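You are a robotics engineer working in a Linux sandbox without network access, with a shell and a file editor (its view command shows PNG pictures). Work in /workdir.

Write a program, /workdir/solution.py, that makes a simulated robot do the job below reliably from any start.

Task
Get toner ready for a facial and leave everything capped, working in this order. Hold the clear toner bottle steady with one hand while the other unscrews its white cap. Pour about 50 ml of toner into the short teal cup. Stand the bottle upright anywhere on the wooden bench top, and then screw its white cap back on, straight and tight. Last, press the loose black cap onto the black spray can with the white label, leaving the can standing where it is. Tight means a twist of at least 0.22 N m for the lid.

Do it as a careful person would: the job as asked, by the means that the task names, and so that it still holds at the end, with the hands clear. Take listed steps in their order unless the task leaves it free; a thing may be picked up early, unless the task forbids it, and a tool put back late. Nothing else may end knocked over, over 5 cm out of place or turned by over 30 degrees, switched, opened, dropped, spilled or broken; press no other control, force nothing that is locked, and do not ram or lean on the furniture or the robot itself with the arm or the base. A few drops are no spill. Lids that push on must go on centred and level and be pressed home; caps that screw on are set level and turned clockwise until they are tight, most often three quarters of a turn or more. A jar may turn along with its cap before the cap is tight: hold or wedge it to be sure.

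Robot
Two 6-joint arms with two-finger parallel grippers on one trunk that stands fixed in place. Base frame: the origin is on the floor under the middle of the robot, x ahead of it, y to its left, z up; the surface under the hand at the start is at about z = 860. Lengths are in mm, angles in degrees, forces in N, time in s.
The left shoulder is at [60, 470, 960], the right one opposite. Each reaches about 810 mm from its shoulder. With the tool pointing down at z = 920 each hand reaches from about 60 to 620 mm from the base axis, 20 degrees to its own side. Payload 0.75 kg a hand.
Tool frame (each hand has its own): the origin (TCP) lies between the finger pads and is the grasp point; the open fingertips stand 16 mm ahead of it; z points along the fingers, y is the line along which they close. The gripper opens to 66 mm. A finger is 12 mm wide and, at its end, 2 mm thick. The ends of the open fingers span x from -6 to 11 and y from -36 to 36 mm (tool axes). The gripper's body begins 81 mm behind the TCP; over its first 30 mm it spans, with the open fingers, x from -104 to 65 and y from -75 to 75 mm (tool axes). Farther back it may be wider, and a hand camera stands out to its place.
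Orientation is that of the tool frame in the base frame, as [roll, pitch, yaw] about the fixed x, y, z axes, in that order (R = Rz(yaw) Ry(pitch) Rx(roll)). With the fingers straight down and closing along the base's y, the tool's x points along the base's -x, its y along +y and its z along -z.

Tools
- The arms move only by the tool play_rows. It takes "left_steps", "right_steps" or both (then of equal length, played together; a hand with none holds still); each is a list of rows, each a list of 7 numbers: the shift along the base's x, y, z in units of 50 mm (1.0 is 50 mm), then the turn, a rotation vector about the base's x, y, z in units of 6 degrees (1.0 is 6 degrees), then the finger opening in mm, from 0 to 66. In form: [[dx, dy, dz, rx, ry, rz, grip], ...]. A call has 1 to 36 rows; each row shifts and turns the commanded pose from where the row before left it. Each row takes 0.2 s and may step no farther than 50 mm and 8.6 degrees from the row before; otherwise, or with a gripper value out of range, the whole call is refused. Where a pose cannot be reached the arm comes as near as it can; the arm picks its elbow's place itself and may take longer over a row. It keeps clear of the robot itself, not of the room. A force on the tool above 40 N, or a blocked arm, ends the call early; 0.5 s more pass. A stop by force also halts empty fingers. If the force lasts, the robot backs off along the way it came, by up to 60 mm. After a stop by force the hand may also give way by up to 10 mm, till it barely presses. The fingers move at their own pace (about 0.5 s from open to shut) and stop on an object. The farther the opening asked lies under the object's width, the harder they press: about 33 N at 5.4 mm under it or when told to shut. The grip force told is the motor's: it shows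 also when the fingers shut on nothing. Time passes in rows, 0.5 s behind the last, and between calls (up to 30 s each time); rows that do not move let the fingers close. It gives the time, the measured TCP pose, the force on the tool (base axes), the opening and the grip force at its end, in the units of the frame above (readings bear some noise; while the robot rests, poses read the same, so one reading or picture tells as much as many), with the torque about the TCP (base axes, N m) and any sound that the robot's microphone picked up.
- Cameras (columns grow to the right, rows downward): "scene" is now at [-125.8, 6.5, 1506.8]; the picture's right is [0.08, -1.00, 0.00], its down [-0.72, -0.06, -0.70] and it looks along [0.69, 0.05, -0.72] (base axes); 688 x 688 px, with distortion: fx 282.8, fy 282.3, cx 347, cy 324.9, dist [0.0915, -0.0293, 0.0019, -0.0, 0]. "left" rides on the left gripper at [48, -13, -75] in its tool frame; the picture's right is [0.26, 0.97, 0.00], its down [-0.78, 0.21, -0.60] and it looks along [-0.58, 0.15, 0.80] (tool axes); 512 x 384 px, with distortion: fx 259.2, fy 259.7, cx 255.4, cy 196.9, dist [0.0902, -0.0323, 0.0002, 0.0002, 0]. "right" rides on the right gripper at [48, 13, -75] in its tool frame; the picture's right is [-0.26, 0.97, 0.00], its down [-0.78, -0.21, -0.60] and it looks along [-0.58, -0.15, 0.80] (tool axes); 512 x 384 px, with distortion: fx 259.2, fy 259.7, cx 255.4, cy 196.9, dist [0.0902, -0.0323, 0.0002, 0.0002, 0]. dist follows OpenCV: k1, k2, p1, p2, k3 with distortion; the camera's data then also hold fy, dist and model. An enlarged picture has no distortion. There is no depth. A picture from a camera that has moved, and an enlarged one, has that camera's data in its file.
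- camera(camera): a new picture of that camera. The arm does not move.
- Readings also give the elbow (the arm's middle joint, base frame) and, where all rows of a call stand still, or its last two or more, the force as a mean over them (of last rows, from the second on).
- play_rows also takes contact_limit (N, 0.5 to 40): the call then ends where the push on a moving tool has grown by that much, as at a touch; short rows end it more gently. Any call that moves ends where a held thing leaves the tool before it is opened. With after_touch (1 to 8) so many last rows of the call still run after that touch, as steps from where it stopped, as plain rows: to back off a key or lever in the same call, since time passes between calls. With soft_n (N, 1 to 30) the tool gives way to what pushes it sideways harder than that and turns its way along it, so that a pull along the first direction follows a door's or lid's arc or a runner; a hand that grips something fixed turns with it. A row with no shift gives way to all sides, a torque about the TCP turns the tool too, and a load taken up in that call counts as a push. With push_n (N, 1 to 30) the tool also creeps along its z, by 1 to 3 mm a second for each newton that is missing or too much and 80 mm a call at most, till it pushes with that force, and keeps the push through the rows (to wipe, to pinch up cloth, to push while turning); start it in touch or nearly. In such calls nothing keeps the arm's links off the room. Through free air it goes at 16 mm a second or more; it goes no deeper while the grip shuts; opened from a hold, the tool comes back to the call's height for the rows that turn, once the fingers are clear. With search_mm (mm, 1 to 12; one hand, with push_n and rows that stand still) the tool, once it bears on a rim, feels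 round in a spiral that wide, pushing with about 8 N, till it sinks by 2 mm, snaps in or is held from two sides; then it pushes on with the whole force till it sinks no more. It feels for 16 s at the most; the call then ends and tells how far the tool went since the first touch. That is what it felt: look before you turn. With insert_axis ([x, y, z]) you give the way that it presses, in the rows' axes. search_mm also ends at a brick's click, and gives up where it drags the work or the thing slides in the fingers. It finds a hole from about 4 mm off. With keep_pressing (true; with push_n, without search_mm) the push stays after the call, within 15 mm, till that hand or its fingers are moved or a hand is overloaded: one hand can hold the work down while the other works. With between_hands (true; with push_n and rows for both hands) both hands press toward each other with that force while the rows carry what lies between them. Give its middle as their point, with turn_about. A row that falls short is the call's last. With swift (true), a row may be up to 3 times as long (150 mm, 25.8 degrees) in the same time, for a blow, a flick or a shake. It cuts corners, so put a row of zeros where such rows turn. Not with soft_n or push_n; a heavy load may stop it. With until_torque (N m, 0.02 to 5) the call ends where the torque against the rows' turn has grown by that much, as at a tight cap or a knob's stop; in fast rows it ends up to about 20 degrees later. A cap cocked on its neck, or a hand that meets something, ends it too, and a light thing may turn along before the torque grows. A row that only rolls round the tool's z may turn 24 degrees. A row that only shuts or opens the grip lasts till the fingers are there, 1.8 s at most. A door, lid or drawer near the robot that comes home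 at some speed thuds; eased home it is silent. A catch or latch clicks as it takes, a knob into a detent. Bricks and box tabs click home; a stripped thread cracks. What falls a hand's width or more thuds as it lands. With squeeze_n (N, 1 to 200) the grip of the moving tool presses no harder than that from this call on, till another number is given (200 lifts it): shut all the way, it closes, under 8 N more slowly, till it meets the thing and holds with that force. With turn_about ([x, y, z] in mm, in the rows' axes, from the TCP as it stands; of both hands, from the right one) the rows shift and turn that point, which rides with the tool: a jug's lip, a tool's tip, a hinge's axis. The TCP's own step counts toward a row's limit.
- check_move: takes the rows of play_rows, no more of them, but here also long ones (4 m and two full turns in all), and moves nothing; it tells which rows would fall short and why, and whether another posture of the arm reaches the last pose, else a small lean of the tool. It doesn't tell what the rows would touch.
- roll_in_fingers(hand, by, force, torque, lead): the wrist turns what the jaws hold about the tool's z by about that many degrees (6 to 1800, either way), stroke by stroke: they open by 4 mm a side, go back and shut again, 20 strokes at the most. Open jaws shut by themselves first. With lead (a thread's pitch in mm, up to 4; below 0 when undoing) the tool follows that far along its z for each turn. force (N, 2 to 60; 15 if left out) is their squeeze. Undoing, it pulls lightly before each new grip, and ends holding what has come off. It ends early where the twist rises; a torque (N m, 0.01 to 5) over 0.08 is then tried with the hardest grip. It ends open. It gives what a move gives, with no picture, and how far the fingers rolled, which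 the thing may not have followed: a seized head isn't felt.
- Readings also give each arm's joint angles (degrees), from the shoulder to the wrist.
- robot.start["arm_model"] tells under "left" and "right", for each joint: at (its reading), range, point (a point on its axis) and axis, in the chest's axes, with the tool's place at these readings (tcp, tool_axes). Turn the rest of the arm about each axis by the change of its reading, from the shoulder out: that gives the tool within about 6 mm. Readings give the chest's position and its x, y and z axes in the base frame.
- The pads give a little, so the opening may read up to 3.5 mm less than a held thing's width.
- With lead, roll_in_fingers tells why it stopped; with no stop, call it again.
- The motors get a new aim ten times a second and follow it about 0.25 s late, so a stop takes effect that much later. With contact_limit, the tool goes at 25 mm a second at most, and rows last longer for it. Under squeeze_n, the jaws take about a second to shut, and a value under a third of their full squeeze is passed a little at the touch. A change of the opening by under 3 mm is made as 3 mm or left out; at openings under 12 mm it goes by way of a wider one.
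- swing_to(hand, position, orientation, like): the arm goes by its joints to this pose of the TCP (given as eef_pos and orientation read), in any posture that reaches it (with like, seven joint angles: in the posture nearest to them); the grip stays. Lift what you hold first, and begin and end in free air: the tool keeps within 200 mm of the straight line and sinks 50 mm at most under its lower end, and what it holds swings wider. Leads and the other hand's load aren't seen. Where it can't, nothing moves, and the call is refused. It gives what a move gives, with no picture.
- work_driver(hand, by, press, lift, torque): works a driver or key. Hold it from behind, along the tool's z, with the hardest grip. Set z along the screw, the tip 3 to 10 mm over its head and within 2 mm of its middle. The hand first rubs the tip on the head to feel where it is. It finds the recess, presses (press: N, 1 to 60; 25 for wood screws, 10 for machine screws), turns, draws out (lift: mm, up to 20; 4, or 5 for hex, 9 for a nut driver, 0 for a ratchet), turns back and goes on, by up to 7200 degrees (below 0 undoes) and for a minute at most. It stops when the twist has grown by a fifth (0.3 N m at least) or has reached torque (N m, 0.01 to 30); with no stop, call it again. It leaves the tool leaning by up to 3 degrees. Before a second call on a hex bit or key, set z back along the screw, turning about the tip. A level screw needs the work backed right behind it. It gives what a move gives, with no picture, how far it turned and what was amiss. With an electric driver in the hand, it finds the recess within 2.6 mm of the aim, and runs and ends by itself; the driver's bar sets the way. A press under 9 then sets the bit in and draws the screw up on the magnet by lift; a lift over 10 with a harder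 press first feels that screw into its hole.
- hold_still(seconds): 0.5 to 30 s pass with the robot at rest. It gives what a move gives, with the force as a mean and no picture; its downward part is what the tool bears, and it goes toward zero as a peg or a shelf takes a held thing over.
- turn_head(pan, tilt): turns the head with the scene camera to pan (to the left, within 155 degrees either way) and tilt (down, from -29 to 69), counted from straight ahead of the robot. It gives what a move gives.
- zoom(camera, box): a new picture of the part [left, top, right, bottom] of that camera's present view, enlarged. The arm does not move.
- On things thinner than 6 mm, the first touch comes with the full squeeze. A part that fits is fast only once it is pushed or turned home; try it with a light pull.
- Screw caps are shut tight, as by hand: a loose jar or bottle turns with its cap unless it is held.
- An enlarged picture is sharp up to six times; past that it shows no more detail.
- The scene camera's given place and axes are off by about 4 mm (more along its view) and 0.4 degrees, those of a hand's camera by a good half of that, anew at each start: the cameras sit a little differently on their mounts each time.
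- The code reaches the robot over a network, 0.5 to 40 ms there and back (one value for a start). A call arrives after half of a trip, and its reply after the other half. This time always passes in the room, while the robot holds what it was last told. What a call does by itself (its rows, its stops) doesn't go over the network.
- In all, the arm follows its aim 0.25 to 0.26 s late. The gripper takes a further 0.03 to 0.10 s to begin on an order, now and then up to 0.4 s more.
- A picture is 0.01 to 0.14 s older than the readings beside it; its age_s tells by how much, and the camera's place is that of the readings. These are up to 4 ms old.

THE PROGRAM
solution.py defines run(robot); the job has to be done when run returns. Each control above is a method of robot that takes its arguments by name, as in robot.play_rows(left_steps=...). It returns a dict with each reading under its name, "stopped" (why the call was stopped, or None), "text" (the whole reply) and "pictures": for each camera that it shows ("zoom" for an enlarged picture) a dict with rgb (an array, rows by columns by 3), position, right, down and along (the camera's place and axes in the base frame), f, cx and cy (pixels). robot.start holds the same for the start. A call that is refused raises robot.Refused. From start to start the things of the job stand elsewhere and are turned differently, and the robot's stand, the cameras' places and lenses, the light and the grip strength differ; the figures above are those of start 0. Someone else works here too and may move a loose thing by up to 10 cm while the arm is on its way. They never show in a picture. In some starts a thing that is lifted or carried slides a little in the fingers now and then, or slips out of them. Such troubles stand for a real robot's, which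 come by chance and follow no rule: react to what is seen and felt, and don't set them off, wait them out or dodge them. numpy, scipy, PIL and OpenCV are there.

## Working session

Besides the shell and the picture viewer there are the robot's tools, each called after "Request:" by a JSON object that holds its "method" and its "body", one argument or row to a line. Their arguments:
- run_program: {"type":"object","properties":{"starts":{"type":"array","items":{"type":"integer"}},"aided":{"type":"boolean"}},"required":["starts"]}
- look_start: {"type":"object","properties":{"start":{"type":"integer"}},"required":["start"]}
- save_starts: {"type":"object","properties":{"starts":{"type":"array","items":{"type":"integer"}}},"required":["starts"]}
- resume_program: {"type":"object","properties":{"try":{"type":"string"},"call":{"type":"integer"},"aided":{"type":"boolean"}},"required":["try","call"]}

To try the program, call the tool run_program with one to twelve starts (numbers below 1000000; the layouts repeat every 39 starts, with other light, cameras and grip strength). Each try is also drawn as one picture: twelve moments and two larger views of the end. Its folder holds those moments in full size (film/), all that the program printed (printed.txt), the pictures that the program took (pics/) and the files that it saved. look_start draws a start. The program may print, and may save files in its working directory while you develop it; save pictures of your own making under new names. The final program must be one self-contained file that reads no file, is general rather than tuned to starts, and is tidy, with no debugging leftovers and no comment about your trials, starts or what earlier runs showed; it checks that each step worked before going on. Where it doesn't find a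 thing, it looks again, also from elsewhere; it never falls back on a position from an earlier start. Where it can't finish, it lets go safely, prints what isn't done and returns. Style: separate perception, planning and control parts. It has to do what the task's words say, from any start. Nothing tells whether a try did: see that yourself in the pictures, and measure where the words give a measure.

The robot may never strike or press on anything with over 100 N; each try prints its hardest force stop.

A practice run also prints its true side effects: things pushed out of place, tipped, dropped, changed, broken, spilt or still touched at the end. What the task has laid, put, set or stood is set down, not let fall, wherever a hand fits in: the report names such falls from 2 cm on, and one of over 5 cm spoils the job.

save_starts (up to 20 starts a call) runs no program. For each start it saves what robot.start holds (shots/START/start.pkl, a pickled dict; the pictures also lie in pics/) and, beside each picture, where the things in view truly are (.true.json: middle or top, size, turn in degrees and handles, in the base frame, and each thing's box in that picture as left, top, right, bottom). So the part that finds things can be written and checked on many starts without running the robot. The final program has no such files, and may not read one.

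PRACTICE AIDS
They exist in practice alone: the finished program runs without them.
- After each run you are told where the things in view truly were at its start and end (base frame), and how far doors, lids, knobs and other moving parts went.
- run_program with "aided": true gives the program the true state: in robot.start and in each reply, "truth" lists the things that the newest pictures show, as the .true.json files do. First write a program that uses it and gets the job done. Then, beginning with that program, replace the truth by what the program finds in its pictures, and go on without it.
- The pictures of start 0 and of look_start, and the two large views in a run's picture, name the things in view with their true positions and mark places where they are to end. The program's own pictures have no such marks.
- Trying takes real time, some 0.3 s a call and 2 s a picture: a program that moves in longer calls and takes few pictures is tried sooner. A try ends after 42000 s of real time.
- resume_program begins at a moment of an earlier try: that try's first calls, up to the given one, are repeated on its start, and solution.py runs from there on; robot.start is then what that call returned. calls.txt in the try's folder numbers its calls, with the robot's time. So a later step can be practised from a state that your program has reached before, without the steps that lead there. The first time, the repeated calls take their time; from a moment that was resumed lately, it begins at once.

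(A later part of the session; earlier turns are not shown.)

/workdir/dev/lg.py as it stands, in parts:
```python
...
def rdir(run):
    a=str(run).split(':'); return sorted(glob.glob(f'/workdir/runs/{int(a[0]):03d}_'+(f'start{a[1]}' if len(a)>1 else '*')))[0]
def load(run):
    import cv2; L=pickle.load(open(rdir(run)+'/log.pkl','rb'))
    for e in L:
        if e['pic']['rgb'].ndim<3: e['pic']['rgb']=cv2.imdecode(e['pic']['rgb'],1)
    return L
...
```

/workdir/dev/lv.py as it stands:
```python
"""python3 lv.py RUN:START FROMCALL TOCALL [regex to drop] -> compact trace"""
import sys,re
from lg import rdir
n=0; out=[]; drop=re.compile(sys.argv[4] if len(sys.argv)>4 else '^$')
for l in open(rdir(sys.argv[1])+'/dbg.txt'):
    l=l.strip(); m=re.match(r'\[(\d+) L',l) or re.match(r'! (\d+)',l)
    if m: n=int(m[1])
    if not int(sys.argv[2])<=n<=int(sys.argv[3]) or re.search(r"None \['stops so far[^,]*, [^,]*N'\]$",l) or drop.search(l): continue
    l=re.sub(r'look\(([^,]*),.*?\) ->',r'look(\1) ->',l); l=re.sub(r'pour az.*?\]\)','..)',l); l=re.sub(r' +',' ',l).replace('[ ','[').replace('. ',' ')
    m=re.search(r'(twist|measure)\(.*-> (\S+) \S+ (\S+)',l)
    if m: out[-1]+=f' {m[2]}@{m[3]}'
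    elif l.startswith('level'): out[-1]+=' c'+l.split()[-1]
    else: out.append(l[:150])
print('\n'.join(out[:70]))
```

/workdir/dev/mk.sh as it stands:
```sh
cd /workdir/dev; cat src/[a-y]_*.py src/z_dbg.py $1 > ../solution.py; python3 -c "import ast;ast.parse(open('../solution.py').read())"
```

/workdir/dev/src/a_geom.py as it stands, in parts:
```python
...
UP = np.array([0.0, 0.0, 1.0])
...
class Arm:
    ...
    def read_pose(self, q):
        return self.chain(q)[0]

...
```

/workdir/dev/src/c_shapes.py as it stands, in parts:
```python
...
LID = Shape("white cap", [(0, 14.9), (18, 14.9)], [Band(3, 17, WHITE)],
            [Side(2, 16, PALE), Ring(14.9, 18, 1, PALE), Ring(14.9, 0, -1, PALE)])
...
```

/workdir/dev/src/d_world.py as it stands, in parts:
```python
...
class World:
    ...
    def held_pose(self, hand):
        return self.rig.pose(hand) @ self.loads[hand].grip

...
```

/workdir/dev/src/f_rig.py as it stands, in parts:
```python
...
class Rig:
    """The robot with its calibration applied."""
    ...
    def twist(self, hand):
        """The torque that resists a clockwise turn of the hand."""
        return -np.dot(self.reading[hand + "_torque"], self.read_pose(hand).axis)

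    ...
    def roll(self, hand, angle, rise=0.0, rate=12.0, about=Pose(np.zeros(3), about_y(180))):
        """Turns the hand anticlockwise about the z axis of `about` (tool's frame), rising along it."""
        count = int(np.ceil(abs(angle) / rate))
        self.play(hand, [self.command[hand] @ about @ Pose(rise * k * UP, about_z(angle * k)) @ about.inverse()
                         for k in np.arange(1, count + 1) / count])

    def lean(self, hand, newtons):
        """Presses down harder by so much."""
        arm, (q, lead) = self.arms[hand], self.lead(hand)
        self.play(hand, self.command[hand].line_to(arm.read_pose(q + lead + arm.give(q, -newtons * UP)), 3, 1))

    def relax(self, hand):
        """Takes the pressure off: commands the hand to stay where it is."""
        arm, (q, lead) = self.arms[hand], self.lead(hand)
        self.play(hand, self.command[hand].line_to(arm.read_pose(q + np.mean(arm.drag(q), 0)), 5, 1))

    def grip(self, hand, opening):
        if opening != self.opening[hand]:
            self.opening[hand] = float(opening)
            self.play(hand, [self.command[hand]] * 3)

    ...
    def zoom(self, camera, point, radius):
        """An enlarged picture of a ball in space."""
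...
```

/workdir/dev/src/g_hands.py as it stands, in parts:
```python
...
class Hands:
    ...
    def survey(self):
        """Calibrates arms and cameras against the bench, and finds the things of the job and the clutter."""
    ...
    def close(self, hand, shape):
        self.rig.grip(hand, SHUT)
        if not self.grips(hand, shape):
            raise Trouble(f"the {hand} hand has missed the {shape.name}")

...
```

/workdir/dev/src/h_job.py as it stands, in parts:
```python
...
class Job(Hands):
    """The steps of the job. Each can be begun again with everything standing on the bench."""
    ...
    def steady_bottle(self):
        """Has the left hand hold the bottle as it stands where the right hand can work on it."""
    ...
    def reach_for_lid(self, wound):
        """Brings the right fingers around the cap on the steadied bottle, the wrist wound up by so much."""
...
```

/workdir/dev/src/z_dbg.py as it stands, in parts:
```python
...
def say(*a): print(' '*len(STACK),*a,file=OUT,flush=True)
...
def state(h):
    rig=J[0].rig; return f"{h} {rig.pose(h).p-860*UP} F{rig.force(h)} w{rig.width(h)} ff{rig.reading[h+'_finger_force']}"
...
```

```bash
cd /workdir/dev; sh mk.sh e0.py; cat sm.py
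```

```text
"""short summary of a batch: python3 sm.py RUN"""
import sys,glob,re,numpy as np
for d in sorted(glob.glob(f'/workdir/runs/{int(sys.argv[1]):03d}_*'),key=lambda d:int(d.split('start')[1])):
    T=re.sub(r'.*None ..stops so far[^,]*, [^,]*N.\]\n','',open(d+'/dbg.txt').read()); Ls=[l.strip() for l in T.split('\n')]
    m=[(float(x[0]),float(x[1])) for x in re.findall(r'measure\(.*-> ([\d.]+) t[\d.]+ tilt([\d.]+)',T)]
    tw=re.findall(r'twist\(right\) -> (\S+)',T); lh=re.findall(r'lid_height\(\) -> (\d+)',T)
    on=[t for v,t in m if v>0]; tr={x['name']:x for x in [eval(l) for l in Ls if l.startswith("{'name")]}
    def rel(a,b):
        try: return '%s%s t%s'%((np.array(tr[a]['centre'])-tr[b]['centre'])[:2].astype(int).tolist(),tr[a]['foot_top_z'][0]-860,tr[a]['tilt'])
        except KeyError: return '?'
    print(d.split('start')[1],'ml',m and m[-1][0],'tilt',on and (round(on[0]),round(max(on))),'seat',*lh,'tw',*tw[-3:],'strokes',len(re.findall('lid_comes_off',T)),'finds',len(re.findall(r'\] find\(',T)),'snap',T.count('snap'),'lid',rel('lid','toner bottle'),'cap',rel('deodorant can cap','deodorant can'),[l for l in Ls if l.startswith('end')][0].split('[')[0])
    prev=None
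    for l in Ls:
        if l.startswith('EXC'):
            k=l.split(' ',2)[2]
            if k!=prev and 'Stopped' not in k: print('      ',l[:140])
            prev=k
        elif l.startswith('!') and 'snap' not in l: print('      ',re.sub(r'stopped in |;.*|.the readings.*','',l)[:110])
        elif not l.startswith('EXC'): prev=None
```

Request:
{"method": "run_program", "body": {
  "starts": [1,2,3,4,5,6,7,8,9,10,11,12],
  "aided": true
}}

```text
start 1: the program ran to its end; ended at 508 s after 486 calls; force stops 0; side effects: none; picture: runs/034_start1/film.png
truly, at the start (base frame, mm): toner bottle middle [343.0, 37.0, 929.0], turned 26.0 degrees; mixing cup middle [534.0, 366.0, 895.0], turned 109.0 degrees; care bench top top [710.0, 120.0, 860.0], turned -90.0 degrees; deodorant can middle [491.0, -76.0, 921.0], turned -136.0 degrees; lid middle [343.0, 37.0, 992.0], turned 26.0 degrees; deodorant can cap middle [430.0, -150.0, 884.0], turned -90.0 degrees; measuring jug middle [646.0, 173.0, 920.0], turned -80.0 degrees
truly, at the end (base frame, mm): toner bottle middle [334.0, -76.0, 929.0], turned 46.0 degrees; mixing cup middle [534.0, 366.0, 895.0], turned 109.0 degrees; deodorant can middle [489.0, -75.0, 921.0], turned -136.0 degrees
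truly, parts that move: battery tester bay spring contact slides from 0 (shut) to 3 (open) mm: -0 at the start, -0 to -0 on the way, -0 at the end; battery tester switch turns from -7 (shut) to 7 (open) degrees: -7 at the start, -7 to -7 on the way, -7 at the end; right bench top drawer slides from 0 (shut) to 343 (open) mm: 0 at the start, 0 to 0 on the way, 0 at the end; right bench second drawer slides from 0 (shut) to 343 (open) mm: 0 at the start, 0 to 0 on the way, 0 at the end; battery charger switch turns from -7 (shut) to 7 (open) degrees: -7 at the start, -7 to -7 on the way, -7 at the end; ultraviolet steriliser start button slides from 0 (shut) to 3 (open) mm: -0 at the start, -0 to -0 on the way, -0 at the end; left bench top drawer slides from 0 (shut) to 343 (open) mm: 0 at the start, 0 to 0 on the way, 0 at the end; ultraviolet steriliser lid turns from 0 (shut) to 105 (open) degrees: -0 at the start, -0 to -0 on the way, -0 at the end
recap: the open bottle has left the left hand
Done: about 51 ml of toner are in the cup, and bottle and can are capped.

start 2: the program ran to its end; ended at 438 s after 430 calls; force stops 0; side effects: none; picture: runs/034_start2/film.png
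truly, at the start (base frame, mm): toner bottle middle [336.0, 114.0, 929.0], turned 137.0 degrees; mixing cup middle [401.0, 425.0, 895.0], turned 139.0 degrees; deodorant can middle [367.0, -35.0, 921.0], turned 56.0 degrees; lid middle [336.0, 114.0, 992.0], turned 137.0 degrees; measuring jug middle [596.0, 173.0, 920.0], turned -80.0 degrees; rinsing beaker middle [610.0, 30.0, 910.0], turned -90.0 degrees; deodorant can cap middle [380.0, -150.0, 884.0], turned -90.0 degrees; cleaning sponge middle [545.0, -680.0, 877.0]; battery middle [650.0, 219.0, 885.0], turned -90.0 degrees; battery middle [650.0, 251.0, 885.0], turned -90.0 degrees; battery middle [650.0, 283.0, 885.0], turned -90.0 degrees; face cloth middle [633.0, -442.0, 863.0], its own corners [[526.0, -345.0, 865.0], [534.0, -542.0, 863.0], [733.0, -535.0, 863.0], [725.0, -338.0, 864.0]], 100% lying open; right bench top drawer middle [438.0, -530.0, 736.0], slid to 0.0 (shut 0.0, open 343.0)
truly, at the end (base frame, mm): toner bottle middle [289.0, -80.0, 929.0], turned 121.0 degrees; mixing cup middle [401.0, 425.0, 895.0], turned 139.0 degrees; deodorant can middle [369.0, -38.0, 921.0], turned 56.0 degrees; cleaning sponge middle [545.0, -680.0, 877.0]
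truly, parts that move: right bench top drawer slides from 0 (shut) to 343 (open) mm: 0 at the start, 0 to 0 on the way, 0 at the end; battery tester bay spring contact slides from 0 (shut) to 3 (open) mm: -0 at the start, -0 to -0 on the way, -0 at the end; battery tester switch turns from -7 (shut) to 7 (open) degrees: -7 at the start, -7 to -7 on the way, -7 at the end; electric toothbrush head turns from 0 (shut) to 360 (open) degrees: -0 at the start, -0 to -0 on the way, -0 at the end; electric toothbrush button slides from 0 (shut) to 3 (open) mm: -0 at the start, -0 to -0 on the way, -0 at the end; wax warmer dial turns from 0 (shut) to 180 (open) degrees: 0 at the start, 0 to 0 on the way, 0 at the end; right bench second drawer slides from 0 (shut) to 343 (open) mm: 0 at the start, 0 to 0 on the way, 0 at the end; left bench top drawer slides from 0 (shut) to 343 (open) mm: 0 at the start, 0 to 0 on the way, 0 at the end
Done: about 49 ml of toner are in the cup, and bottle and can are capped.

start 3: the program ran to its end; ended at 439 s after 421 calls; force stops 0; side effects: none; picture: runs/034_start3/film.png
truly, at the start (base frame, mm): toner bottle middle [382.0, 18.0, 929.0], turned 23.0 degrees; mixing cup middle [545.0, 415.0, 895.0], turned -74.0 degrees; care bench top top [660.0, 120.0, 860.0], turned -90.0 degrees; deodorant can middle [456.0, -57.0, 921.0], turned 162.0 degrees; lid middle [382.0, 18.0, 992.0], turned 23.0 degrees; deodorant can cap middle [380.0, -150.0, 884.0], turned -90.0 degrees; measuring jug middle [596.0, 173.0, 920.0], turned -80.0 degrees; rinsing beaker middle [610.0, 30.0, 910.0], turned -90.0 degrees; wax spatula middle [600.0, -115.0, 861.0], turned -94.0 degrees; battery middle [650.0, 219.0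, 885.0], turned -90.0 degrees; battery middle [650.0, 251.0, 885.0], turned -90.0 degrees; battery middle [650.0, 283.0, 885.0], turned -90.0 degrees; battery middle [650.0, 315.0, 885.0], turned -90.0 degrees
truly, at the end (base frame, mm): toner bottle middle [310.0, -60.0, 929.0], turned 16.0 degrees; mixing cup middle [545.0, 415.0, 895.0], turned -74.0 degrees; deodorant can middle [454.0, -56.0, 921.0], turned 162.0 degrees; cleaning sponge middle [545.0, -680.0, 877.0]
truly, parts that move: battery tester bay spring contact slides from 0 (shut) to 3 (open) mm: -0 at the start, -0 to -0 on the way, -0 at the end; battery tester switch turns from -7 (shut) to 7 (open) degrees: -7 at the start, -7 to -7 on the way, -7 at the end; wax warmer dial turns from 0 (shut) to 180 (open) degrees: 0 at the start, 0 to 0 on the way, 0 at the end; electric toothbrush button slides from 0 (shut) to 3 (open) mm: -0 at the start, -0 to -0 on the way, -0 at the end; right bench top drawer slides from 0 (shut) to 343 (open) mm: 0 at the start, 0 to 0 on the way, 0 at the end; right bench second drawer slides from 0 (shut) to 343 (open) mm: 0 at the start, 0 to 0 on the way, 0 at the end; ultraviolet steriliser start button slides from 0 (shut) to 3 (open) mm: -0 at the start, -0 to -0 on the way, -0 at the end; left bench top drawer slides from 0 (shut) to 343 (open) mm: 0 at the start, 0 to 0 on the way, 0 at the end
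Done: about 49 ml of toner are in the cup, and bottle and can are capped.

start 4: the program ran to its end; ended at 456 s after 419 calls; force stops 0; side effects: none; picture: runs/034_start4/film.png
truly, at the start (base frame, mm): toner bottle middle [481.0, 150.0, 929.0], turned 31.0 degrees; mixing cup middle [444.0, 264.0, 895.0], turned 173.0 degrees; deodorant can middle [364.0, 12.0, 921.0], turned -154.0 degrees; lid middle [481.0, 150.0, 992.0], turned 31.0 degrees; deodorant can cap middle [380.0, -150.0, 884.0], turned -90.0 degrees; measuring jug middle [596.0, 173.0, 920.0], turned -80.0 degrees; rinsing beaker middle [610.0, 30.0, 910.0], turned -90.0 degrees; wax spatula middle [600.0, -115.0, 861.0], turned -94.0 degrees; battery middle [650.0, 219.0, 885.0], turned -90.0 degrees; battery middle [650.0, 251.0, 885.0], turned -90.0 degrees; battery middle [650.0, 283.0, 885.0], turned -90.0 degrees; battery middle [650.0, 315.0, 885.0], turned -90.0 degrees
truly, at the end (base frame, mm): toner bottle middle [289.0, -158.0, 929.0], turned -27.0 degrees; mixing cup middle [444.0, 264.0, 895.0], turned 173.0 degrees; deodorant can middle [362.0, 15.0, 921.0], turned -154.0 degrees; lid middle [289.0, -158.0, 993.0], turned 179.0 degrees; cleaning sponge middle [545.0, -680.0, 877.0]
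truly, parts that move: battery tester bay spring contact slides from 0 (shut) to 3 (open) mm: -0 at the start, -0 to -0 on the way, -0 at the end; battery tester switch turns from -7 (shut) to 7 (open) degrees: -7 at the start, -7 to -7 on the way, -7 at the end; electric toothbrush head turns from 0 (shut) to 360 (open) degrees: -0 at the start, -0 to -0 on the way, -0 at the end; electric toothbrush button slides from 0 (shut) to 3 (open) mm: -0 at the start, -0 to -0 on the way, -0 at the end; right bench top drawer slides from 0 (shut) to 343 (open) mm: 0 at the start, 0 to 0 on the way, 0 at the end; wax warmer dial turns from 0 (shut) to 180 (open) degrees: 0 at the start, 0 to 0 on the way, 0 at the end; right bench second drawer slides from 0 (shut) to 343 (open) mm: 0 at the start, 0 to 0 on the way, 0 at the end; battery charger switch turns from -7 (shut) to 7 (open) degrees: -7 at the start, -7 to -7 on the way, -7 at the end
Done: about 54 ml of toner are in the cup, and bottle and can are capped.

start 5: the program ran to its end; ended at 471 s after 465 calls; force stops 0; side effects: none; picture: runs/034_start5/film.png
truly, at the start (base frame, mm): toner bottle middle [446.0, 130.0, 929.0], turned 93.0 degrees; mixing cup middle [354.0, 326.0, 895.0], turned -41.0 degrees; deodorant can middle [436.0, 17.0, 921.0], turned -104.0 degrees; lid middle [446.0, 130.0, 992.0], turned 93.0 degrees; deodorant can cap middle [380.0, -150.0, 884.0], turned -90.0 degrees; measuring jug middle [596.0, 173.0, 920.0], turned -80.0 degrees; rinsing beaker middle [610.0, 30.0, 910.0], turned -90.0 degrees; wax spatula middle [600.0, -115.0, 861.0], turned -94.0 degrees; battery middle [650.0, 219.0, 885.0], turned -90.0 degrees; battery middle [650.0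, 251.0, 885.0], turned -90.0 degrees
truly, at the end (base frame, mm): toner bottle middle [292.0, -97.0, 929.0], turned 82.0 degrees; mixing cup middle [354.0, 326.0, 895.0], turned -41.0 degrees; deodorant can middle [437.0, 17.0, 921.0], turned -104.0 degrees; cleaning sponge middle [545.0, -680.0, 877.0]
truly, parts that move: battery tester bay spring contact slides from 0 (shut) to 3 (open) mm: -0 at the start, -0 to -0 on the way, -0 at the end; battery tester switch turns from -7 (shut) to 7 (open) degrees: -7 at the start, -7 to -7 on the way, -7 at the end; electric toothbrush button slides from 0 (shut) to 3 (open) mm: -0 at the start, -0 to -0 on the way, -0 at the end; right bench top drawer slides from 0 (shut) to 343 (open) mm: 0 at the start, 0 to 0 on the way, 0 at the end; wax warmer dial turns from 0 (shut) to 180 (open) degrees: 0 at the start, 0 to 0 on the way, 0 at the end; right bench second drawer slides from 0 (shut) to 343 (open) mm: 0 at the start, 0 to 0 on the way, 0 at the end; left bench top drawer slides from 0 (shut) to 343 (open) mm: 0 at the start, 0 to 0 on the way, 0 at the end
Done: about 52 ml of toner are in the cup, and bottle and can are capped.

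start 6: the program ran to its end; ended at 495 s after 485 calls; force stops 0; side effects: none; picture: runs/034_start6/film.png
truly, at the start (base frame, mm): toner bottle middle [357.0, 171.0, 929.0], turned -11.0 degrees; mixing cup middle [602.0, 412.0, 895.0], turned -20.0 degrees; deodorant can middle [504.0, 82.0, 921.0], turned 71.0 degrees; lid middle [357.0, 171.0, 992.0], turned -11.0 degrees; measuring jug middle [646.0, 223.0, 920.0], turned -80.0 degrees; cleaning sponge middle [595.0, -630.0, 877.0]
truly, at the end (base frame, mm): toner bottle middle [339.0, -65.0, 929.0], turned -63.0 degrees; mixing cup middle [602.0, 412.0, 895.0], turned -20.0 degrees; deodorant can middle [504.0, 81.0, 921.0], turned 72.0 degrees
truly, parts that move: battery tester switch turns from -7 (shut) to 7 (open) degrees: -7 at the start, -7 to -7 on the way, -7 at the end; battery tester bay spring contact slides from 0 (shut) to 3 (open) mm: -0 at the start, -0 to -0 on the way, -0 at the end; right bench top drawer slides from 0 (shut) to 343 (open) mm: 0 at the start, 0 to 0 on the way, 0 at the end; right bench second drawer slides from 0 (shut) to 343 (open) mm: 0 at the start, 0 to 0 on the way, 0 at the end; electric toothbrush head turns from 0 (shut) to 360 (open) degrees: -0 at the start, -0 to -0 on the way, -0 at the end; electric toothbrush button slides from 0 (shut) to 3 (open) mm: -0 at the start, -0 to -0 on the way, -0 at the end; ultraviolet steriliser start button slides from 0 (shut) to 3 (open) mm: -0 at the start, -0 to -0 on the way, -0 at the end; battery charger switch turns from -7 (shut) to 7 (open) degrees: -7 at the start, -7 to -7 on the way, -7 at the end
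Done: about 51 ml of toner are in the cup, and bottle and can are capped.

start 7: the program ran to its end; ended at 506 s after 491 calls; force stops 0; side effects: none; picture: runs/034_start7/film.png
truly, at the start (base frame, mm): toner bottle middle [291.0, 43.0, 929.0], turned -124.0 degrees; mixing cup middle [402.0, 399.0, 895.0], turned 74.0 degrees; deodorant can middle [513.0, 18.0, 921.0], turned 14.0 degrees; lid middle [291.0, 43.0, 992.0], turned -124.0 degrees; deodorant can cap middle [380.0, -150.0, 884.0], turned -90.0 degrees; measuring jug middle [596.0, 173.0, 920.0], turned -80.0 degrees; rinsing beaker middle [610.0, 30.0, 910.0], turned -90.0 degrees; wax spatula middle [600.0, -115.0, 861.0], turned -94.0 degrees; battery middle [650.0, 219.0, 885.0], turned -90.0 degrees; battery middle [650.0, 251.0, 885.0], turned -90.0 degrees; battery middle [650.0, 283.0, 885.0], turned -90.0 degrees
truly, at the end (base frame, mm): toner bottle middle [313.0, -56.0, 929.0], turned -129.0 degrees; mixing cup middle [402.0, 399.0, 895.0], turned 74.0 degrees; deodorant can middle [513.0, 21.0, 921.0], turned 14.0 degrees; cleaning sponge middle [545.0, -680.0, 877.0]
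truly, parts that move: battery tester bay spring contact slides from 0 (shut) to 3 (open) mm: -0 at the start, -0 to -0 on the way, -0 at the end; battery tester switch turns from -7 (shut) to 7 (open) degrees: -7 at the start, -7 to -7 on the way, -7 at the end; electric toothbrush button slides from 0 (shut) to 3 (open) mm: -0 at the start, -0 to -0 on the way, -0 at the end; right bench top drawer slides from 0 (shut) to 343 (open) mm: 0 at the start, 0 to 0 on the way, 0 at the end; wax warmer dial turns from 0 (shut) to 180 (open) degrees: 0 at the start, 0 to 0 on the way, 0 at the end; right bench second drawer slides from 0 (shut) to 343 (open) mm: 0 at the start, 0 to 0 on the way, 0 at the end; left bench top drawer slides from 0 (shut) to 343 (open) mm: 0 at the start, 0 to 0 on the way, 0 at the end; ultraviolet steriliser start button slides from 0 (shut) to 3 (open) mm: -0 at the start, -0 to -0 on the way, -0 at the end
Done: about 51 ml of toner are in the cup, and bottle and can are capped.

start 8: the program ran to its end; ended at 487 s after 443 calls; force stops 0; side effects: none; picture: runs/034_start8/film.png
truly, at the start (base frame, mm): toner bottle middle [382.0, 11.0, 929.0], turned -147.0 degrees; mixing cup middle [545.0, 309.0, 895.0], turned 158.0 degrees; care bench top top [660.0, 70.0, 860.0], turned -90.0 degrees; deodorant can middle [307.0, -38.0, 921.0], turned 91.0 degrees; lid middle [382.0, 11.0, 992.0], turned -147.0 degrees; deodorant can cap middle [380.0, -200.0, 884.0], turned -90.0 degrees; measuring jug middle [596.0, 123.0, 920.0], turned -80.0 degrees; rinsing beaker middle [610.0, -20.0, 910.0], turned -90.0 degrees; wax spatula middle [600.0, -165.0, 861.0], turned -94.0 degrees
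truly, at the end (base frame, mm): toner bottle middle [388.0, -101.0, 929.0], turned 162.0 degrees; mixing cup middle [545.0, 309.0, 895.0], turned 158.0 degrees; deodorant can middle [305.0, -39.0, 921.0], turned 91.0 degrees; cleaning sponge middle [545.0, -730.0, 877.0]; open tin of wood wax middle [540.0, 735.0, 871.0], turned -90.0 degrees
truly, parts that move: battery tester bay spring contact slides from 0 (shut) to 3 (open) mm: -0 at the start, -0 to -0 on the way, -0 at the end; battery tester switch turns from -7 (shut) to 7 (open) degrees: -7 at the start, -7 to -7 on the way, -7 at the end; right bench top drawer slides from 0 (shut) to 343 (open) mm: 0 at the start, 0 to 0 on the way, 0 at the end; wax warmer dial turns from 0 (shut) to 180 (open) degrees: 0 at the start, 0 to 0 on the way, 0 at the end; right bench second drawer slides from 0 (shut) to 343 (open) mm: 0 at the start, 0 to 0 on the way, 0 at the end; ultraviolet steriliser start button slides from 0 (shut) to 3 (open) mm: -0 at the start, -0 to -0 on the way, -0 at the end; battery charger switch turns from -7 (shut) to 7 (open) degrees: -7 at the start, -7 to -7 on the way, -7 at the end; electric toothbrush button slides from 0 (shut) to 3 (open) mm: -0 at the start, -0 to -0 on the way, -0 at the end
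Done: about 49 ml of toner are in the cup, and bottle and can are capped.

start 9: the program ran to its end; ended at 457 s after 424 calls; force stops 0; side effects: none; picture: runs/034_start9/film.png
truly, at the start (base frame, mm): toner bottle middle [401.0, 0.0, 929.0], turned -28.0 degrees; mixing cup middle [604.0, 396.0, 895.0], turned -127.0 degrees; deodorant can middle [361.0, -169.0, 921.0], turned -41.0 degrees; lid middle [401.0, 0.0, 992.0], turned -28.0 degrees; deodorant can cap middle [430.0, -150.0, 884.0], turned -90.0 degrees
truly, at the end (base frame, mm): toner bottle middle [360.0, -74.0, 929.0], turned -35.0 degrees; mixing cup middle [604.0, 396.0, 895.0], turned -127.0 degrees; deodorant can middle [362.0, -168.0, 921.0], turned -41.0 degrees; deodorant can cap middle [362.0, -168.0, 975.0], turned 145.0 degrees
truly, parts that move: battery tester bay spring contact slides from 0 (shut) to 3 (open) mm: -0 at the start, -0 to -0 on the way, -0 at the end; battery tester switch turns from -7 (shut) to 7 (open) degrees: -7 at the start, -7 to -7 on the way, -7 at the end; right bench top drawer slides from 0 (shut) to 343 (open) mm: 0 at the start, 0 to 0 on the way, 0 at the end; wax warmer dial turns from 0 (shut) to 180 (open) degrees: 0 at the start, 0 to 0 on the way, 0 at the end; right bench second drawer slides from 0 (shut) to 343 (open) mm: 0 at the start, 0 to 0 on the way, 0 at the end; ultraviolet steriliser start button slides from 0 (shut) to 3 (open) mm: -0 at the start, -0 to -0 on the way, -0 at the end; battery charger left bay spring contact slides from 0 (shut) to 3 (open) mm: -0 at the start, -0 to -0 on the way, -0 at the end; battery charger switch turns from -7 (shut) to 7 (open) degrees: -7 at the start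, -7 to -7 on the way, -7 at the end
Done: about 51 ml of toner are in the cup, and bottle and can are capped.

start 10: the program ran to its end; ended at 862 s after 484 calls; force stops 0; side effects: toner bottle tipped; picture: runs/034_start10/film.png
truly, at the start (base frame, mm): toner bottle middle [330.0, 107.0, 929.0], turned 85.0 degrees; mixing cup middle [435.0, 252.0, 895.0], turned -119.0 degrees; deodorant can middle [350.0, 35.0, 921.0], turned -15.0 degrees; lid middle [330.0, 107.0, 992.0], turned 85.0 degrees; deodorant can cap middle [380.0, -150.0, 884.0], turned -90.0 degrees; measuring jug middle [596.0, 173.0, 920.0], turned -80.0 degrees; rinsing beaker middle [610.0, 30.0, 910.0], turned -90.0 degrees; wax spatula middle [600.0, -115.0, 861.0], turned -94.0 degrees; battery middle [650.0, 219.0, 885.0], turned -90.0 degrees; battery middle [650.0, 251.0, 885.0], turned -90.0 degrees; battery middle [650.0, 283.0, 885.0], turned -90.0 degrees; blush brush middle [639.0, -194.0, 874.0], turned -85.0 degrees
truly, at the end (base frame, mm): toner bottle middle [343.0, -82.0, 885.0], turned 35.0 degrees; mixing cup middle [435.0, 252.0, 895.0], turned -119.0 degrees; deodorant can middle [350.0, 35.0, 921.0], turned -15.0 degrees; cleaning sponge middle [545.0, -680.0, 877.0]
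truly, parts that move: battery tester bay spring contact slides from 0 (shut) to 3 (open) mm: -0 at the start, -0 to -0 on the way, -0 at the end; battery tester switch turns from -7 (shut) to 7 (open) degrees: -7 at the start, -7 to -7 on the way, -7 at the end; electric toothbrush button slides from 0 (shut) to 3 (open) mm: -0 at the start, -0 to -0 on the way, -0 at the end; right bench top drawer slides from 0 (shut) to 343 (open) mm: 0 at the start, 0 to 0 on the way, 0 at the end; wax warmer dial turns from 0 (shut) to 180 (open) degrees: 0 at the start, 0 to 0 on the way, 0 at the end; battery charger switch turns from -7 (shut) to 7 (open) degrees: -7 at the start, -7 to -7 on the way, -7 at the end
uncap: the right hand has missed the white cap
uncap: the right arm stopped: stopped in row 11 (right hand): the held thing left the tool; the commanded pose is now the measured one
uncap: the left hand has missed the toner bottle
uncap: the toner bottle is not to be found
Not done: unscrewing the white cap; pouring the toner; screwing the white cap back on; pressing the black cap onto the can.

start 11: the program ran to its end; ended at 495 s after 464 calls; force stops 0; side effects: none; picture: runs/034_start11/film.png
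truly, at the start (base frame, mm): toner bottle middle [348.0, 251.0, 929.0], turned -14.0 degrees; mixing cup middle [500.0, 383.0, 895.0], turned -10.0 degrees; deodorant can middle [476.0, 61.0, 921.0], turned 34.0 degrees; lid middle [348.0, 251.0, 992.0], turned -14.0 degrees; cleaning sponge middle [545.0, -630.0, 877.0]; measuring jug middle [596.0, 223.0, 920.0], turned -80.0 degrees; right bench top drawer middle [438.0, -480.0, 736.0], slid to 0.0 (shut 0.0, open 343.0)
truly, at the end (base frame, mm): toner bottle middle [287.0, -44.0, 929.0], turned -32.0 degrees; mixing cup middle [500.0, 383.0, 895.0], turned -10.0 degrees; deodorant can middle [475.0, 61.0, 921.0], turned 33.0 degrees; cleaning sponge middle [545.0, -630.0, 877.0]
truly, parts that move: right bench top drawer slides from 0 (shut) to 343 (open) mm: 0 at the start, 0 to 0 on the way, 0 at the end; battery tester bay spring contact slides from 0 (shut) to 3 (open) mm: -0 at the start, -0 to -0 on the way, -0 at the end; battery tester switch turns from -7 (shut) to 7 (open) degrees: -7 at the start, -7 to -7 on the way, -7 at the end; wax warmer dial turns from 0 (shut) to 180 (open) degrees: 0 at the start, 0 to 0 on the way, 0 at the end; electric toothbrush button slides from 0 (shut) to 3 (open) mm: -0 at the start, -0 to -0 on the way, -0 at the end; right bench second drawer slides from 0 (shut) to 343 (open) mm: 0 at the start, 0 to 0 on the way, 0 at the end; battery charger switch turns from -7 (shut) to 7 (open) degrees: -7 at the start, -7 to -7 on the way, -7 at the end; ultraviolet steriliser start button slides from 0 (shut) to 3 (open) mm: -0 at the start, -0 to -0 on the way, -0 at the end
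Done: about 49 ml of toner are in the cup, and bottle and can are capped.

start 12: the program ran to its end; ended at 503 s after 488 calls; force stops 0; side effects: none; picture: runs/034_start12/film.png
truly, at the start (base frame, mm): toner bottle middle [324.0, 124.0, 929.0], turned -160.0 degrees; mixing cup middle [351.0, 451.0, 895.0], turned 158.0 degrees; care bench top top [660.0, 220.0, 860.0], turned -90.0 degrees; deodorant can middle [432.0, 161.0, 921.0], turned 161.0 degrees; lid middle [324.0, 124.0, 992.0], turned -160.0 degrees; cleaning sponge middle [545.0, -580.0, 877.0]; measuring jug middle [596.0, 273.0, 920.0], turned -80.0 degrees; right bench top drawer middle [438.0, -430.0, 736.0], slid to 0.0 (shut 0.0, open 343.0); rinsing beaker middle [610.0, 130.0, 910.0], turned -90.0 degrees
truly, at the end (base frame, mm): toner bottle middle [291.0, -58.0, 929.0], turned -177.0 degrees; mixing cup middle [351.0, 451.0, 895.0], turned 158.0 degrees; care bench top top [660.0, 220.0, 860.0], turned -90.0 degrees; deodorant can middle [432.0, 161.0, 921.0], turned 161.0 degrees; cleaning sponge middle [545.0, -580.0, 877.0]
truly, parts that move: right bench top drawer slides from 0 (shut) to 343 (open) mm: 0 at the start, 0 to 0 on the way, 0 at the end; battery tester switch turns from -7 (shut) to 7 (open) degrees: -7 at the start, -7 to -7 on the way, -7 at the end; battery tester bay spring contact slides from 0 (shut) to 3 (open) mm: -0 at the start, -0 to -0 on the way, -0 at the end; wax warmer dial turns from 0 (shut) to 180 (open) degrees: 0 at the start, 0 to 0 on the way, 0 at the end; brush washer button button slides from 0 (shut) to 3 (open) mm: -0 at the start, -0 to -0 on the way, -0 at the end; right bench second drawer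 slides from 0 (shut) to 343 (open) mm: 0 at the start, 0 to 0 on the way, 0 at the end; left bench top drawer slides from 0 (shut) to 343 (open) mm: 0 at the start, 0 to 0 on the way, 0 at the end
Done: about 51 ml of toner are in the cup, and bottle and can are capped.
```

```bash
cd /workdir/dev; cp -r src src_run034; python3 sm.py 34 | cut -c1-200; python3 lv.py 34:10 60 260 | cut -c1-170
```

```text
1 ml 51.47 tilt (89, 94) seat 132 132 132 126 126 126 tw 0.25 0.35 0.38 strokes 1 finds 0 snap 1 lid [0, 0]124.0 t0 cap [0, 0]90.0 t0 end 486 508.1 
       EXC set_down Trouble('the open bottle has left the left hand')
2 ml 49.1 tilt (85, 89) seat 132 132 132 125 125 125 tw 0.29 0.38 0.40 strokes 1 finds 0 snap 1 lid [0, 0]124.0 t0 cap [0, 0]90.0 t0 end 430 438.3 
3 ml 49.37 tilt (92, 94) seat 130 130 130 127 127 127 tw 0.27 0.40 0.37 strokes 1 finds 0 snap 1 lid [0, 0]124.0 t0 cap [0, 0]90.0 t0 end 421 438.3 
4 ml 53.85 tilt (82, 89) seat 136 136 136 133 133 133 125 125 125 tw 0.31 0.36 0.40 strokes 1 finds 0 snap 1 lid [0, 0]124.0 t0 cap [0, 0]90.0 t0 end 419 455.9 
5 ml 51.74 tilt (85, 90) seat 139 139 139 131 131 131 127 127 127 tw 0.32 0.36 0.38 strokes 1 finds 0 snap 1 lid [0, 0]124.0 t0 cap [0, 0]90.0 t0 end 465 470.9 
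6 ml 51.21 tilt (91, 93) seat 136 136 136 135 135 135 129 129 129 124 124 124 tw 0.33 0.39 0.44 strokes 1 finds 0 snap 1 lid [0, 0]124.0 t0 cap [0, 0]90.0 t0 end 485 494.8 
7 ml 51.47 tilt (88, 92) seat 138 138 138 134 134 134 126 126 126 tw 0.33 0.37 0.38 strokes 1 finds 0 snap 1 lid [0, 0]124.0 t0 cap [0, 0]90.0 t0 end 491 506.2 
8 ml 48.84 tilt (84, 90) seat 131 131 131 126 126 126 tw 0.28 0.36 0.37 strokes 1 finds 0 snap 1 lid [0, 0]124.0 t0 cap [0, 0]90.0 t0 end 443 486.9 
9 ml 50.94 tilt (88, 90) seat 129 129 129 125 125 125 tw 0.32 0.36 0.41 strokes 1 finds 0 snap 1 lid [0, 0]124.0 t0 cap [0, 0]90.0 t0 end 424 456.8 
10 ml [] tilt [] seat tw strokes 4 finds 6 snap 0 lid [38, -54]7.0 t90 cap [146, -184]0.0 t0 end 484 861.7 
       EXC close Trouble('the right hand has missed the white cap')
       ! 236 play_rows row 11 (right hand): the held thing left the tool
       EXC close Trouble('the left hand has missed the toner bottle')
       EXC steady_bottle Trouble('the toner bottle is not to be found')
11 ml 48.84 tilt (89, 95) seat 134 134 134 126 126 126 tw 0.33 0.37 0.40 strokes 1 finds 0 snap 1 lid [0, 0]124.0 t0 cap [0, 0]90.0 t0 end 464 495.2 
12 ml 51.21 tilt (89, 95) seat 137 137 137 137 137 137 130 130 130 126 126 126 tw 0.33 0.35 0.41 strokes 1 finds 3 snap 1 lid [0, 0]124.0 t0 cap [0, 0]90.0 t0 end 488 503.1 
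[70 L30 t90] uncap()
[70 L30 t90] steady_bottle()
L32 look(toner bottle) -> [332.4 104.1 0 ] true[330 107 69.]
L32 steadying(toner bottle) -> None
[72 L32 t90] take(toner bottle,.)
L34 look(toner bottle) -> [332.4 104.1 0 ] true[330 107 69.]
L34 take(left,toner bottle,(10,20,30,40)) -> left q[53 -8 152 1 -33 -3.] [332.4 104.1 66 ] az-53
L36 look(toner bottle) -> [332.4 104.1 0 ] true[330 107 69.]
L36 close(left,toner bottle) -> None left [332.5 103 64.9] F[-0.9 4.1 -0.1] w47.6 ff33.0
[82 L36 t111] lift(left)
L37 check_grip(left,(scene)) -> True grip[62.5 -0.2 22.3] tilt0.6 mid[331.2 103.5 93.8] true[328 106 95.]
[84 L37 t112] set_down(left,.)
L38 work_spot() -> left q[76 31 93 81 -39 -64.] [317.4 -80.2 66.3] az-35
L40 check_grip(left,(scene)) -> True grip[63.7 -0.2 23.8] tilt0.2 mid[319 -78.5 96.1] true[315 -75 99.]
[91 L40 t126] release(left,66.00)
L42 look(toner bottle) -> [313.5 -79 0 ] true[313 -77 69.]
L44 look(toner bottle) -> [313.5 -79.1 0 ] true[313 -77 69.]
L44 steadying(toner bottle) -> left q[85 28 111 65 -56 -40.] [313.5 -79.1 66 ] az-35
[97 L44 t130] take(toner bottle,.)
L46 look(toner bottle) -> [313.5 -79.1 0 ] true[313 -77 69.]
L46 steadying(toner bottle) -> left q[85 28 111 65 -56 -40.] [313.5 -79.1 66 ] az-35
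L48 look(toner bottle) -> [313.5 -79.1 0 ] true[313 -77 69.]
L48 close(left,toner bottle) -> None left [313 -77.7 62.2] F[2 -7.3 -0.5] w47.7 ff33.0
L48 lean(left,5) -> None left [313.3 -77.3 62 ] F[0.3 -0.1 1.5] w47.7 ff33.1
[114 L48 t145] unscrew()
L49 look_at_part(white cap,[314.2 -78 123 ],(toner bottle,open bottle)) -> [313.5 -79.3 123 ] true[313 -77 133.]
L51 close(right,white cap) -> None right [313.5 -78.9 142.8] F[3.5 7.6 10.3] w28.3 ff33.0
L51 close(right,white cap) -> None right [315.1 -79.1 145.6] F[-7.8 -11.4 -2.1] w28.4 ff33.2
L51 close(right,white cap) -> None right [313.7 -79.8 147 ] F[1.2 3.1 1 ] w28.4 ff32.5
L51 lid_comes_off() -> False right [312.8 -80.8 158.4] F[9.1 12.6 17.4] w28.4 ff33.2 left [313 -77.3 61.8] F[1.4 -3.3 1.7] w47.7 ff33.0
L51 close(right,white cap) -> None right [312.6 -79 150.1] F[-0.1 2.5 0 ] w28.8 ff33.0
L51 lid_comes_off() -> False right [314.5 -80.9 159.4] F[8.9 11.8 20.7] w28.6 ff32.7 left [312.8 -77.2 61.9] F[-1.2 1.1 1.4] w47.7 ff33.0
L51 close(right,white cap) -> None right [313.4 -78.8 147.2] F[-7.6 -13.5 -0.4] w28.2 ff33.8
L51 lid_comes_off() -> False right [308.1 -73.2 158.4] F[7.5 10.7 23.9] w22.9 ff33.0 left [316.9 -75.2 62.1] F[0.6 1.9 3 ] w39.8 ff29.1
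EXC close Trouble('the right hand has missed the white cap')
EXC unscrew Trouble('the right hand has missed the white cap')
EXC uncap Trouble('the right hand has missed the white cap')
[164 L51 t220] let_go()
[164 L51 t220] release(right,18.00)
[169 L51 t233] release(left,66.00)
[173 L51 t242] uncap()
[173 L51 t242] steady_bottle()
L53 look(toner bottle) -> None true[277 -55 69.]
[175 L53 t242] find(toner bottle)
L54 search(toner bottle,(.),([311.2 -79.4 860 ])) -> [278.3 -57.6 0 ]
L55 look(toner bottle) -> [278.1 -57.7 0 ] true[277 -55 69.]
L55 steadying(toner bottle) -> left q[80 19 129 37 -51 -21.] [278.1 -57.7 66 ] az-53
[177 L55 t242] take(toner bottle,.)
L57 look(toner bottle) -> [278.2 -57.6 0 ] true[277 -55 69.]
L57 steadying(toner bottle) -> left q[80 19 129 37 -51 -21.] [278.2 -57.6 66 ] az-53
L59 look(toner bottle) -> [278.2 -57.6 0 ] true[277 -55 69.]
L59 close(left,toner bottle) -> None left [278.3 -57 65.5] F[2.8 -13 -3.5] w46.8 ff32.8
L59 lean(left,5) -> None left [279.1 -56.6 65.3] F[0.3 0.6 1.3] w46.8 ff33.1
[192 L59 t259] unscrew()
L60 look_at_part(white cap,[279.4 -56.8 123 ],(toner bottle,open bottle)) -> [278.9 -57.4 123 ] true[277 -55 133.]
L62 close(right,white cap) -> None right [278.4 -57.7 145.5] F[-6.2 -12.5 -5.7] w28.5 ff32.6
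L62 close(right,white cap) -> None right [279.4 -57 145.2] F[-4.3 -8.7 0.3] w28.2 ff33.1
L62 close(right,white cap) -> None right [279.5 -57.7 147 ] F[0.6 3.6 0.2] w28.1 ff33.6
L62 lid_comes_off() -> False right [278.4 -57.1 157.9] F[7.5 12.4 18.9] w28.1 ff33.1 left [278.6 -56.4 65.5] F[-1.5 -0.4 2.6] w46.8 ff32.6
L62 close(right,white cap) -> None right [278.7 -56.6 150.4] F[-2 -1.6 2 ] w28.4 ff33.0
! 236 play_rows stopped in row 11 (right hand): the held thing left the tool; the commanded pose is now the measured one ['stopped in row 11 (right ha
EXC unscrew Stopped('the right arm stopped: stopped in row 11 (right hand): the held thing left the tool; the commanded pose is now the measured one')
EXC uncap Stopped('the right arm stopped: stopped in row 11 (right hand): the held thing left the tool; the commanded pose is now the measured one')
[236 L62 t316] let_go()
[236 L62 t316] release(right,18.00)
[241 L62 t326] release(left,66.00)
[246 L62 t335] uncap()
[246 L62 t335] steady_bottle()
L63 doubtful(.) -> (black cap)
L64 look(black cap) -> None true[496 -149 24.]
```

```bash
cd /workdir/dev; cat > t46.py <<'E'
import sys,pickle,numpy as np
from lg import rdir
L=pickle.load(open(rdir(sys.argv[1])+'/log.pkl','rb'))
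for i in range(int(sys.argv[2]),min(len(L),int(sys.argv[3]))):
    T={t['name']:t for t in L[i]['truth'] or []}
    print(i,L[i]['tag'][:34],*[f"| {k[:4]} {T[k]['centre']} y{T[k].get('yaw')} t{T[k].get('tilt')}" for k in (sys.argv[4:] or ('toner bottle','lid')) if k in T])
E
python3 t46.py 34:10 44 68 | cut -c1-170; python3 lv.py 30:10 70 200 | grep -i "close\|lid_comes\|steadying" | cut -c1-170
```

```text
44 98:steady_bottle/take/doubtful | tone [313.0, -77.0, 929.0] y103.0 t0 | lid [313.0, -77.0, 992.0] y103.0 t0
45 99:steady_bottle/take/look | tone [313.0, -77.0, 929.0] y103.0 t0 | lid [313.0, -77.0, 992.0] y103.0 t0
46 101:steady_bottle/take/doubtful | tone [313.0, -77.0, 929.0] y103.0 t0 | lid [313.0, -77.0, 992.0] y103.0 t0
47 102:steady_bottle/take/look | tone [313.0, -77.0, 929.0] y103.0 t0 | lid [313.0, -77.0, 992.0] y103.0 t0
48 115:uncap/unscrew/look_at_part | tone [312.0, -77.0, 929.0] y103.0 t0 | lid [313.0, -77.0, 993.0] y103.0 t0
49 116:uncap/unscrew/doubtful | tone [312.0, -77.0, 929.0] y103.0 t0 | lid [313.0, -77.0, 993.0] y103.0 t0
50 118:uncap/unscrew/doubtful | tone [312.0, -77.0, 929.0] y103.0 t0 | lid [313.0, -77.0, 993.0] y103.0 t0
51 174:uncap/steady_bottle/doubtful | tone [277.0, -55.0, 929.0] y-165.0 t0
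52 175:uncap/steady_bottle/look | tone [277.0, -55.0, 929.0] y-165.0 t0
53 176:uncap/steady_bottle/find | tone [277.0, -55.0, 929.0] y-165.0 t0
54 177:steady_bottle/find/look | tone [277.0, -55.0, 929.0] y-165.0 t0
55 178:steady_bottle/take/doubtful | tone [277.0, -55.0, 929.0] y-165.0 t0
56 179:steady_bottle/take/look | tone [277.0, -55.0, 929.0] y-165.0 t0
57 182:steady_bottle/take/doubtful | tone [277.0, -55.0, 929.0] y-165.0 t0 | lid [277.0, -55.0, 993.0] y-157.0 t0
58 183:steady_bottle/take/look | tone [277.0, -55.0, 929.0] y-165.0 t0 | lid [277.0, -55.0, 993.0] y-157.0 t0
59 193:uncap/unscrew/look_at_part | tone [277.0, -55.0, 929.0] y-165.0 t0 | lid [277.0, -55.0, 993.0] y-157.0 t0
60 194:uncap/unscrew/doubtful | tone [277.0, -55.0, 929.0] y-165.0 t0 | lid [277.0, -55.0, 993.0] y-157.0 t0
61 196:uncap/unscrew/doubtful | tone [277.0, -55.0, 929.0] y-165.0 t0 | lid [277.0, -55.0, 993.0] y-157.0 t0
62 247:uncap/steady_bottle/doubtful | tone [343.0, -82.0, 885.0] y35.0 t90
63 248:uncap/steady_bottle/look | tone [343.0, -82.0, 885.0] y35.0 t90
64 249:uncap/steady_bottle/find | tone [343.0, -82.0, 885.0] y35.0 t90
65 250:steady_bottle/find/look | tone [343.0, -82.0, 885.0] y35.0 t90
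66 251:uncap/steady_bottle/look | tone [343.0, -82.0, 885.0] y35.0 t90
67 252:uncap/steady_bottle/find | tone [343.0, -82.0, 885.0] y35.0 t90
L30 steadying(toner bottle) -> None
L34 close(left,toner bottle) -> None left [333.2 104 66.8] F[6.3 -11 -1.2] w47.6 ff32.6
L40 steadying(toner bottle) -> left q[85 28 111 65 -56 -40.] [315.4 -79.5 66 ] az-35
L42 steadying(toner bottle) -> left q[85 28 111 65 -56 -40.] [315.3 -79.6 66 ] az-35
L44 close(left,toner bottle) -> None left [316.9 -80.1 68.7] F[0.3 -1.6 -1.6] w46.4 ff33.0
L47 close(right,white cap) -> None right [314.2 -78.9 144 ] F[6.3 9.3 3.4] w28.1 ff33.0
L47 close(right,white cap) -> None right [315.1 -78.8 146.8] F[-4.5 -5.6 1.3] w28.4 ff32.9
L47 close(right,white cap) -> None right [315.3 -78.6 147.6] F[-1.1 -2.5 1.7] w28.5 ff33.0
L47 lid_comes_off() -> True right [314.6 -78.7 165.4] F[-9.9 -16.9 -8.6] w28.5 ff33.2 left [317.5 -81.5 76.3] F[0 -0.7 -3.5] w46.4 ff33.3
```

View /workdir/runs/034_start10/film.png

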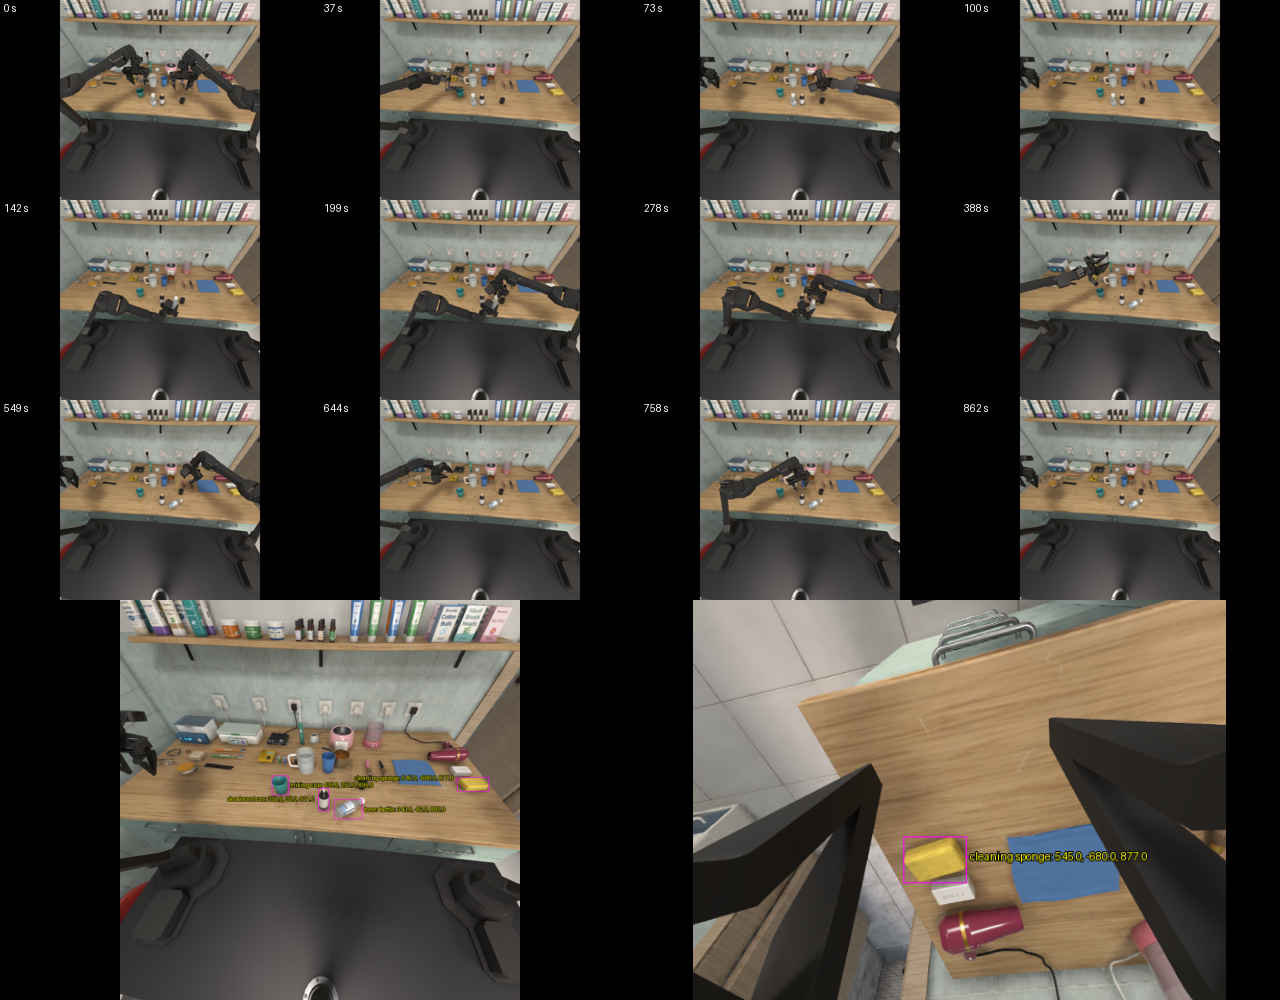

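```bash
cd /workdir/dev; cat > e25.py <<'E'
def peek(job,tag):
    rig=job.rig; rig.zoom('scene',job.world.held_pose('left').p+90*UP,100); T=rig.robot.truth; a,b=T['toner bottle'],T['lid']
    say('PEEK',tag,a['centre'],a['yaw'],a['tilt'],'rel',(b['yaw']-a['yaw']+180)%360-180,state('right'),state('left'))
def _do(self):
    rig=self.rig; self.survey(); self.steady_bottle(); tool=self.reach_for_lid(75); self.close('right',LID); peek(self,'closed')
    for phase in range(4):
        if phase: 
            for _ in range(2): rig.lean('right',4)
        tw=[]
        for k in range(6):
            rig.roll('right',6.25,rate=7); tw.append(Rig.twist.__wrapped__(rig,'right') if hasattr(Rig.twist,'__wrapped__') else -np.dot(rig.reading['right_torque'],rig.read_pose('right').axis))
        say('PEEK tw',np.round(tw,2).tolist()); peek(self,phase)
    rig.relax('right'); rig.grip('right',40)
Job.do=_do
E
sh mk.sh e25.py
```

```text
(no output)
```

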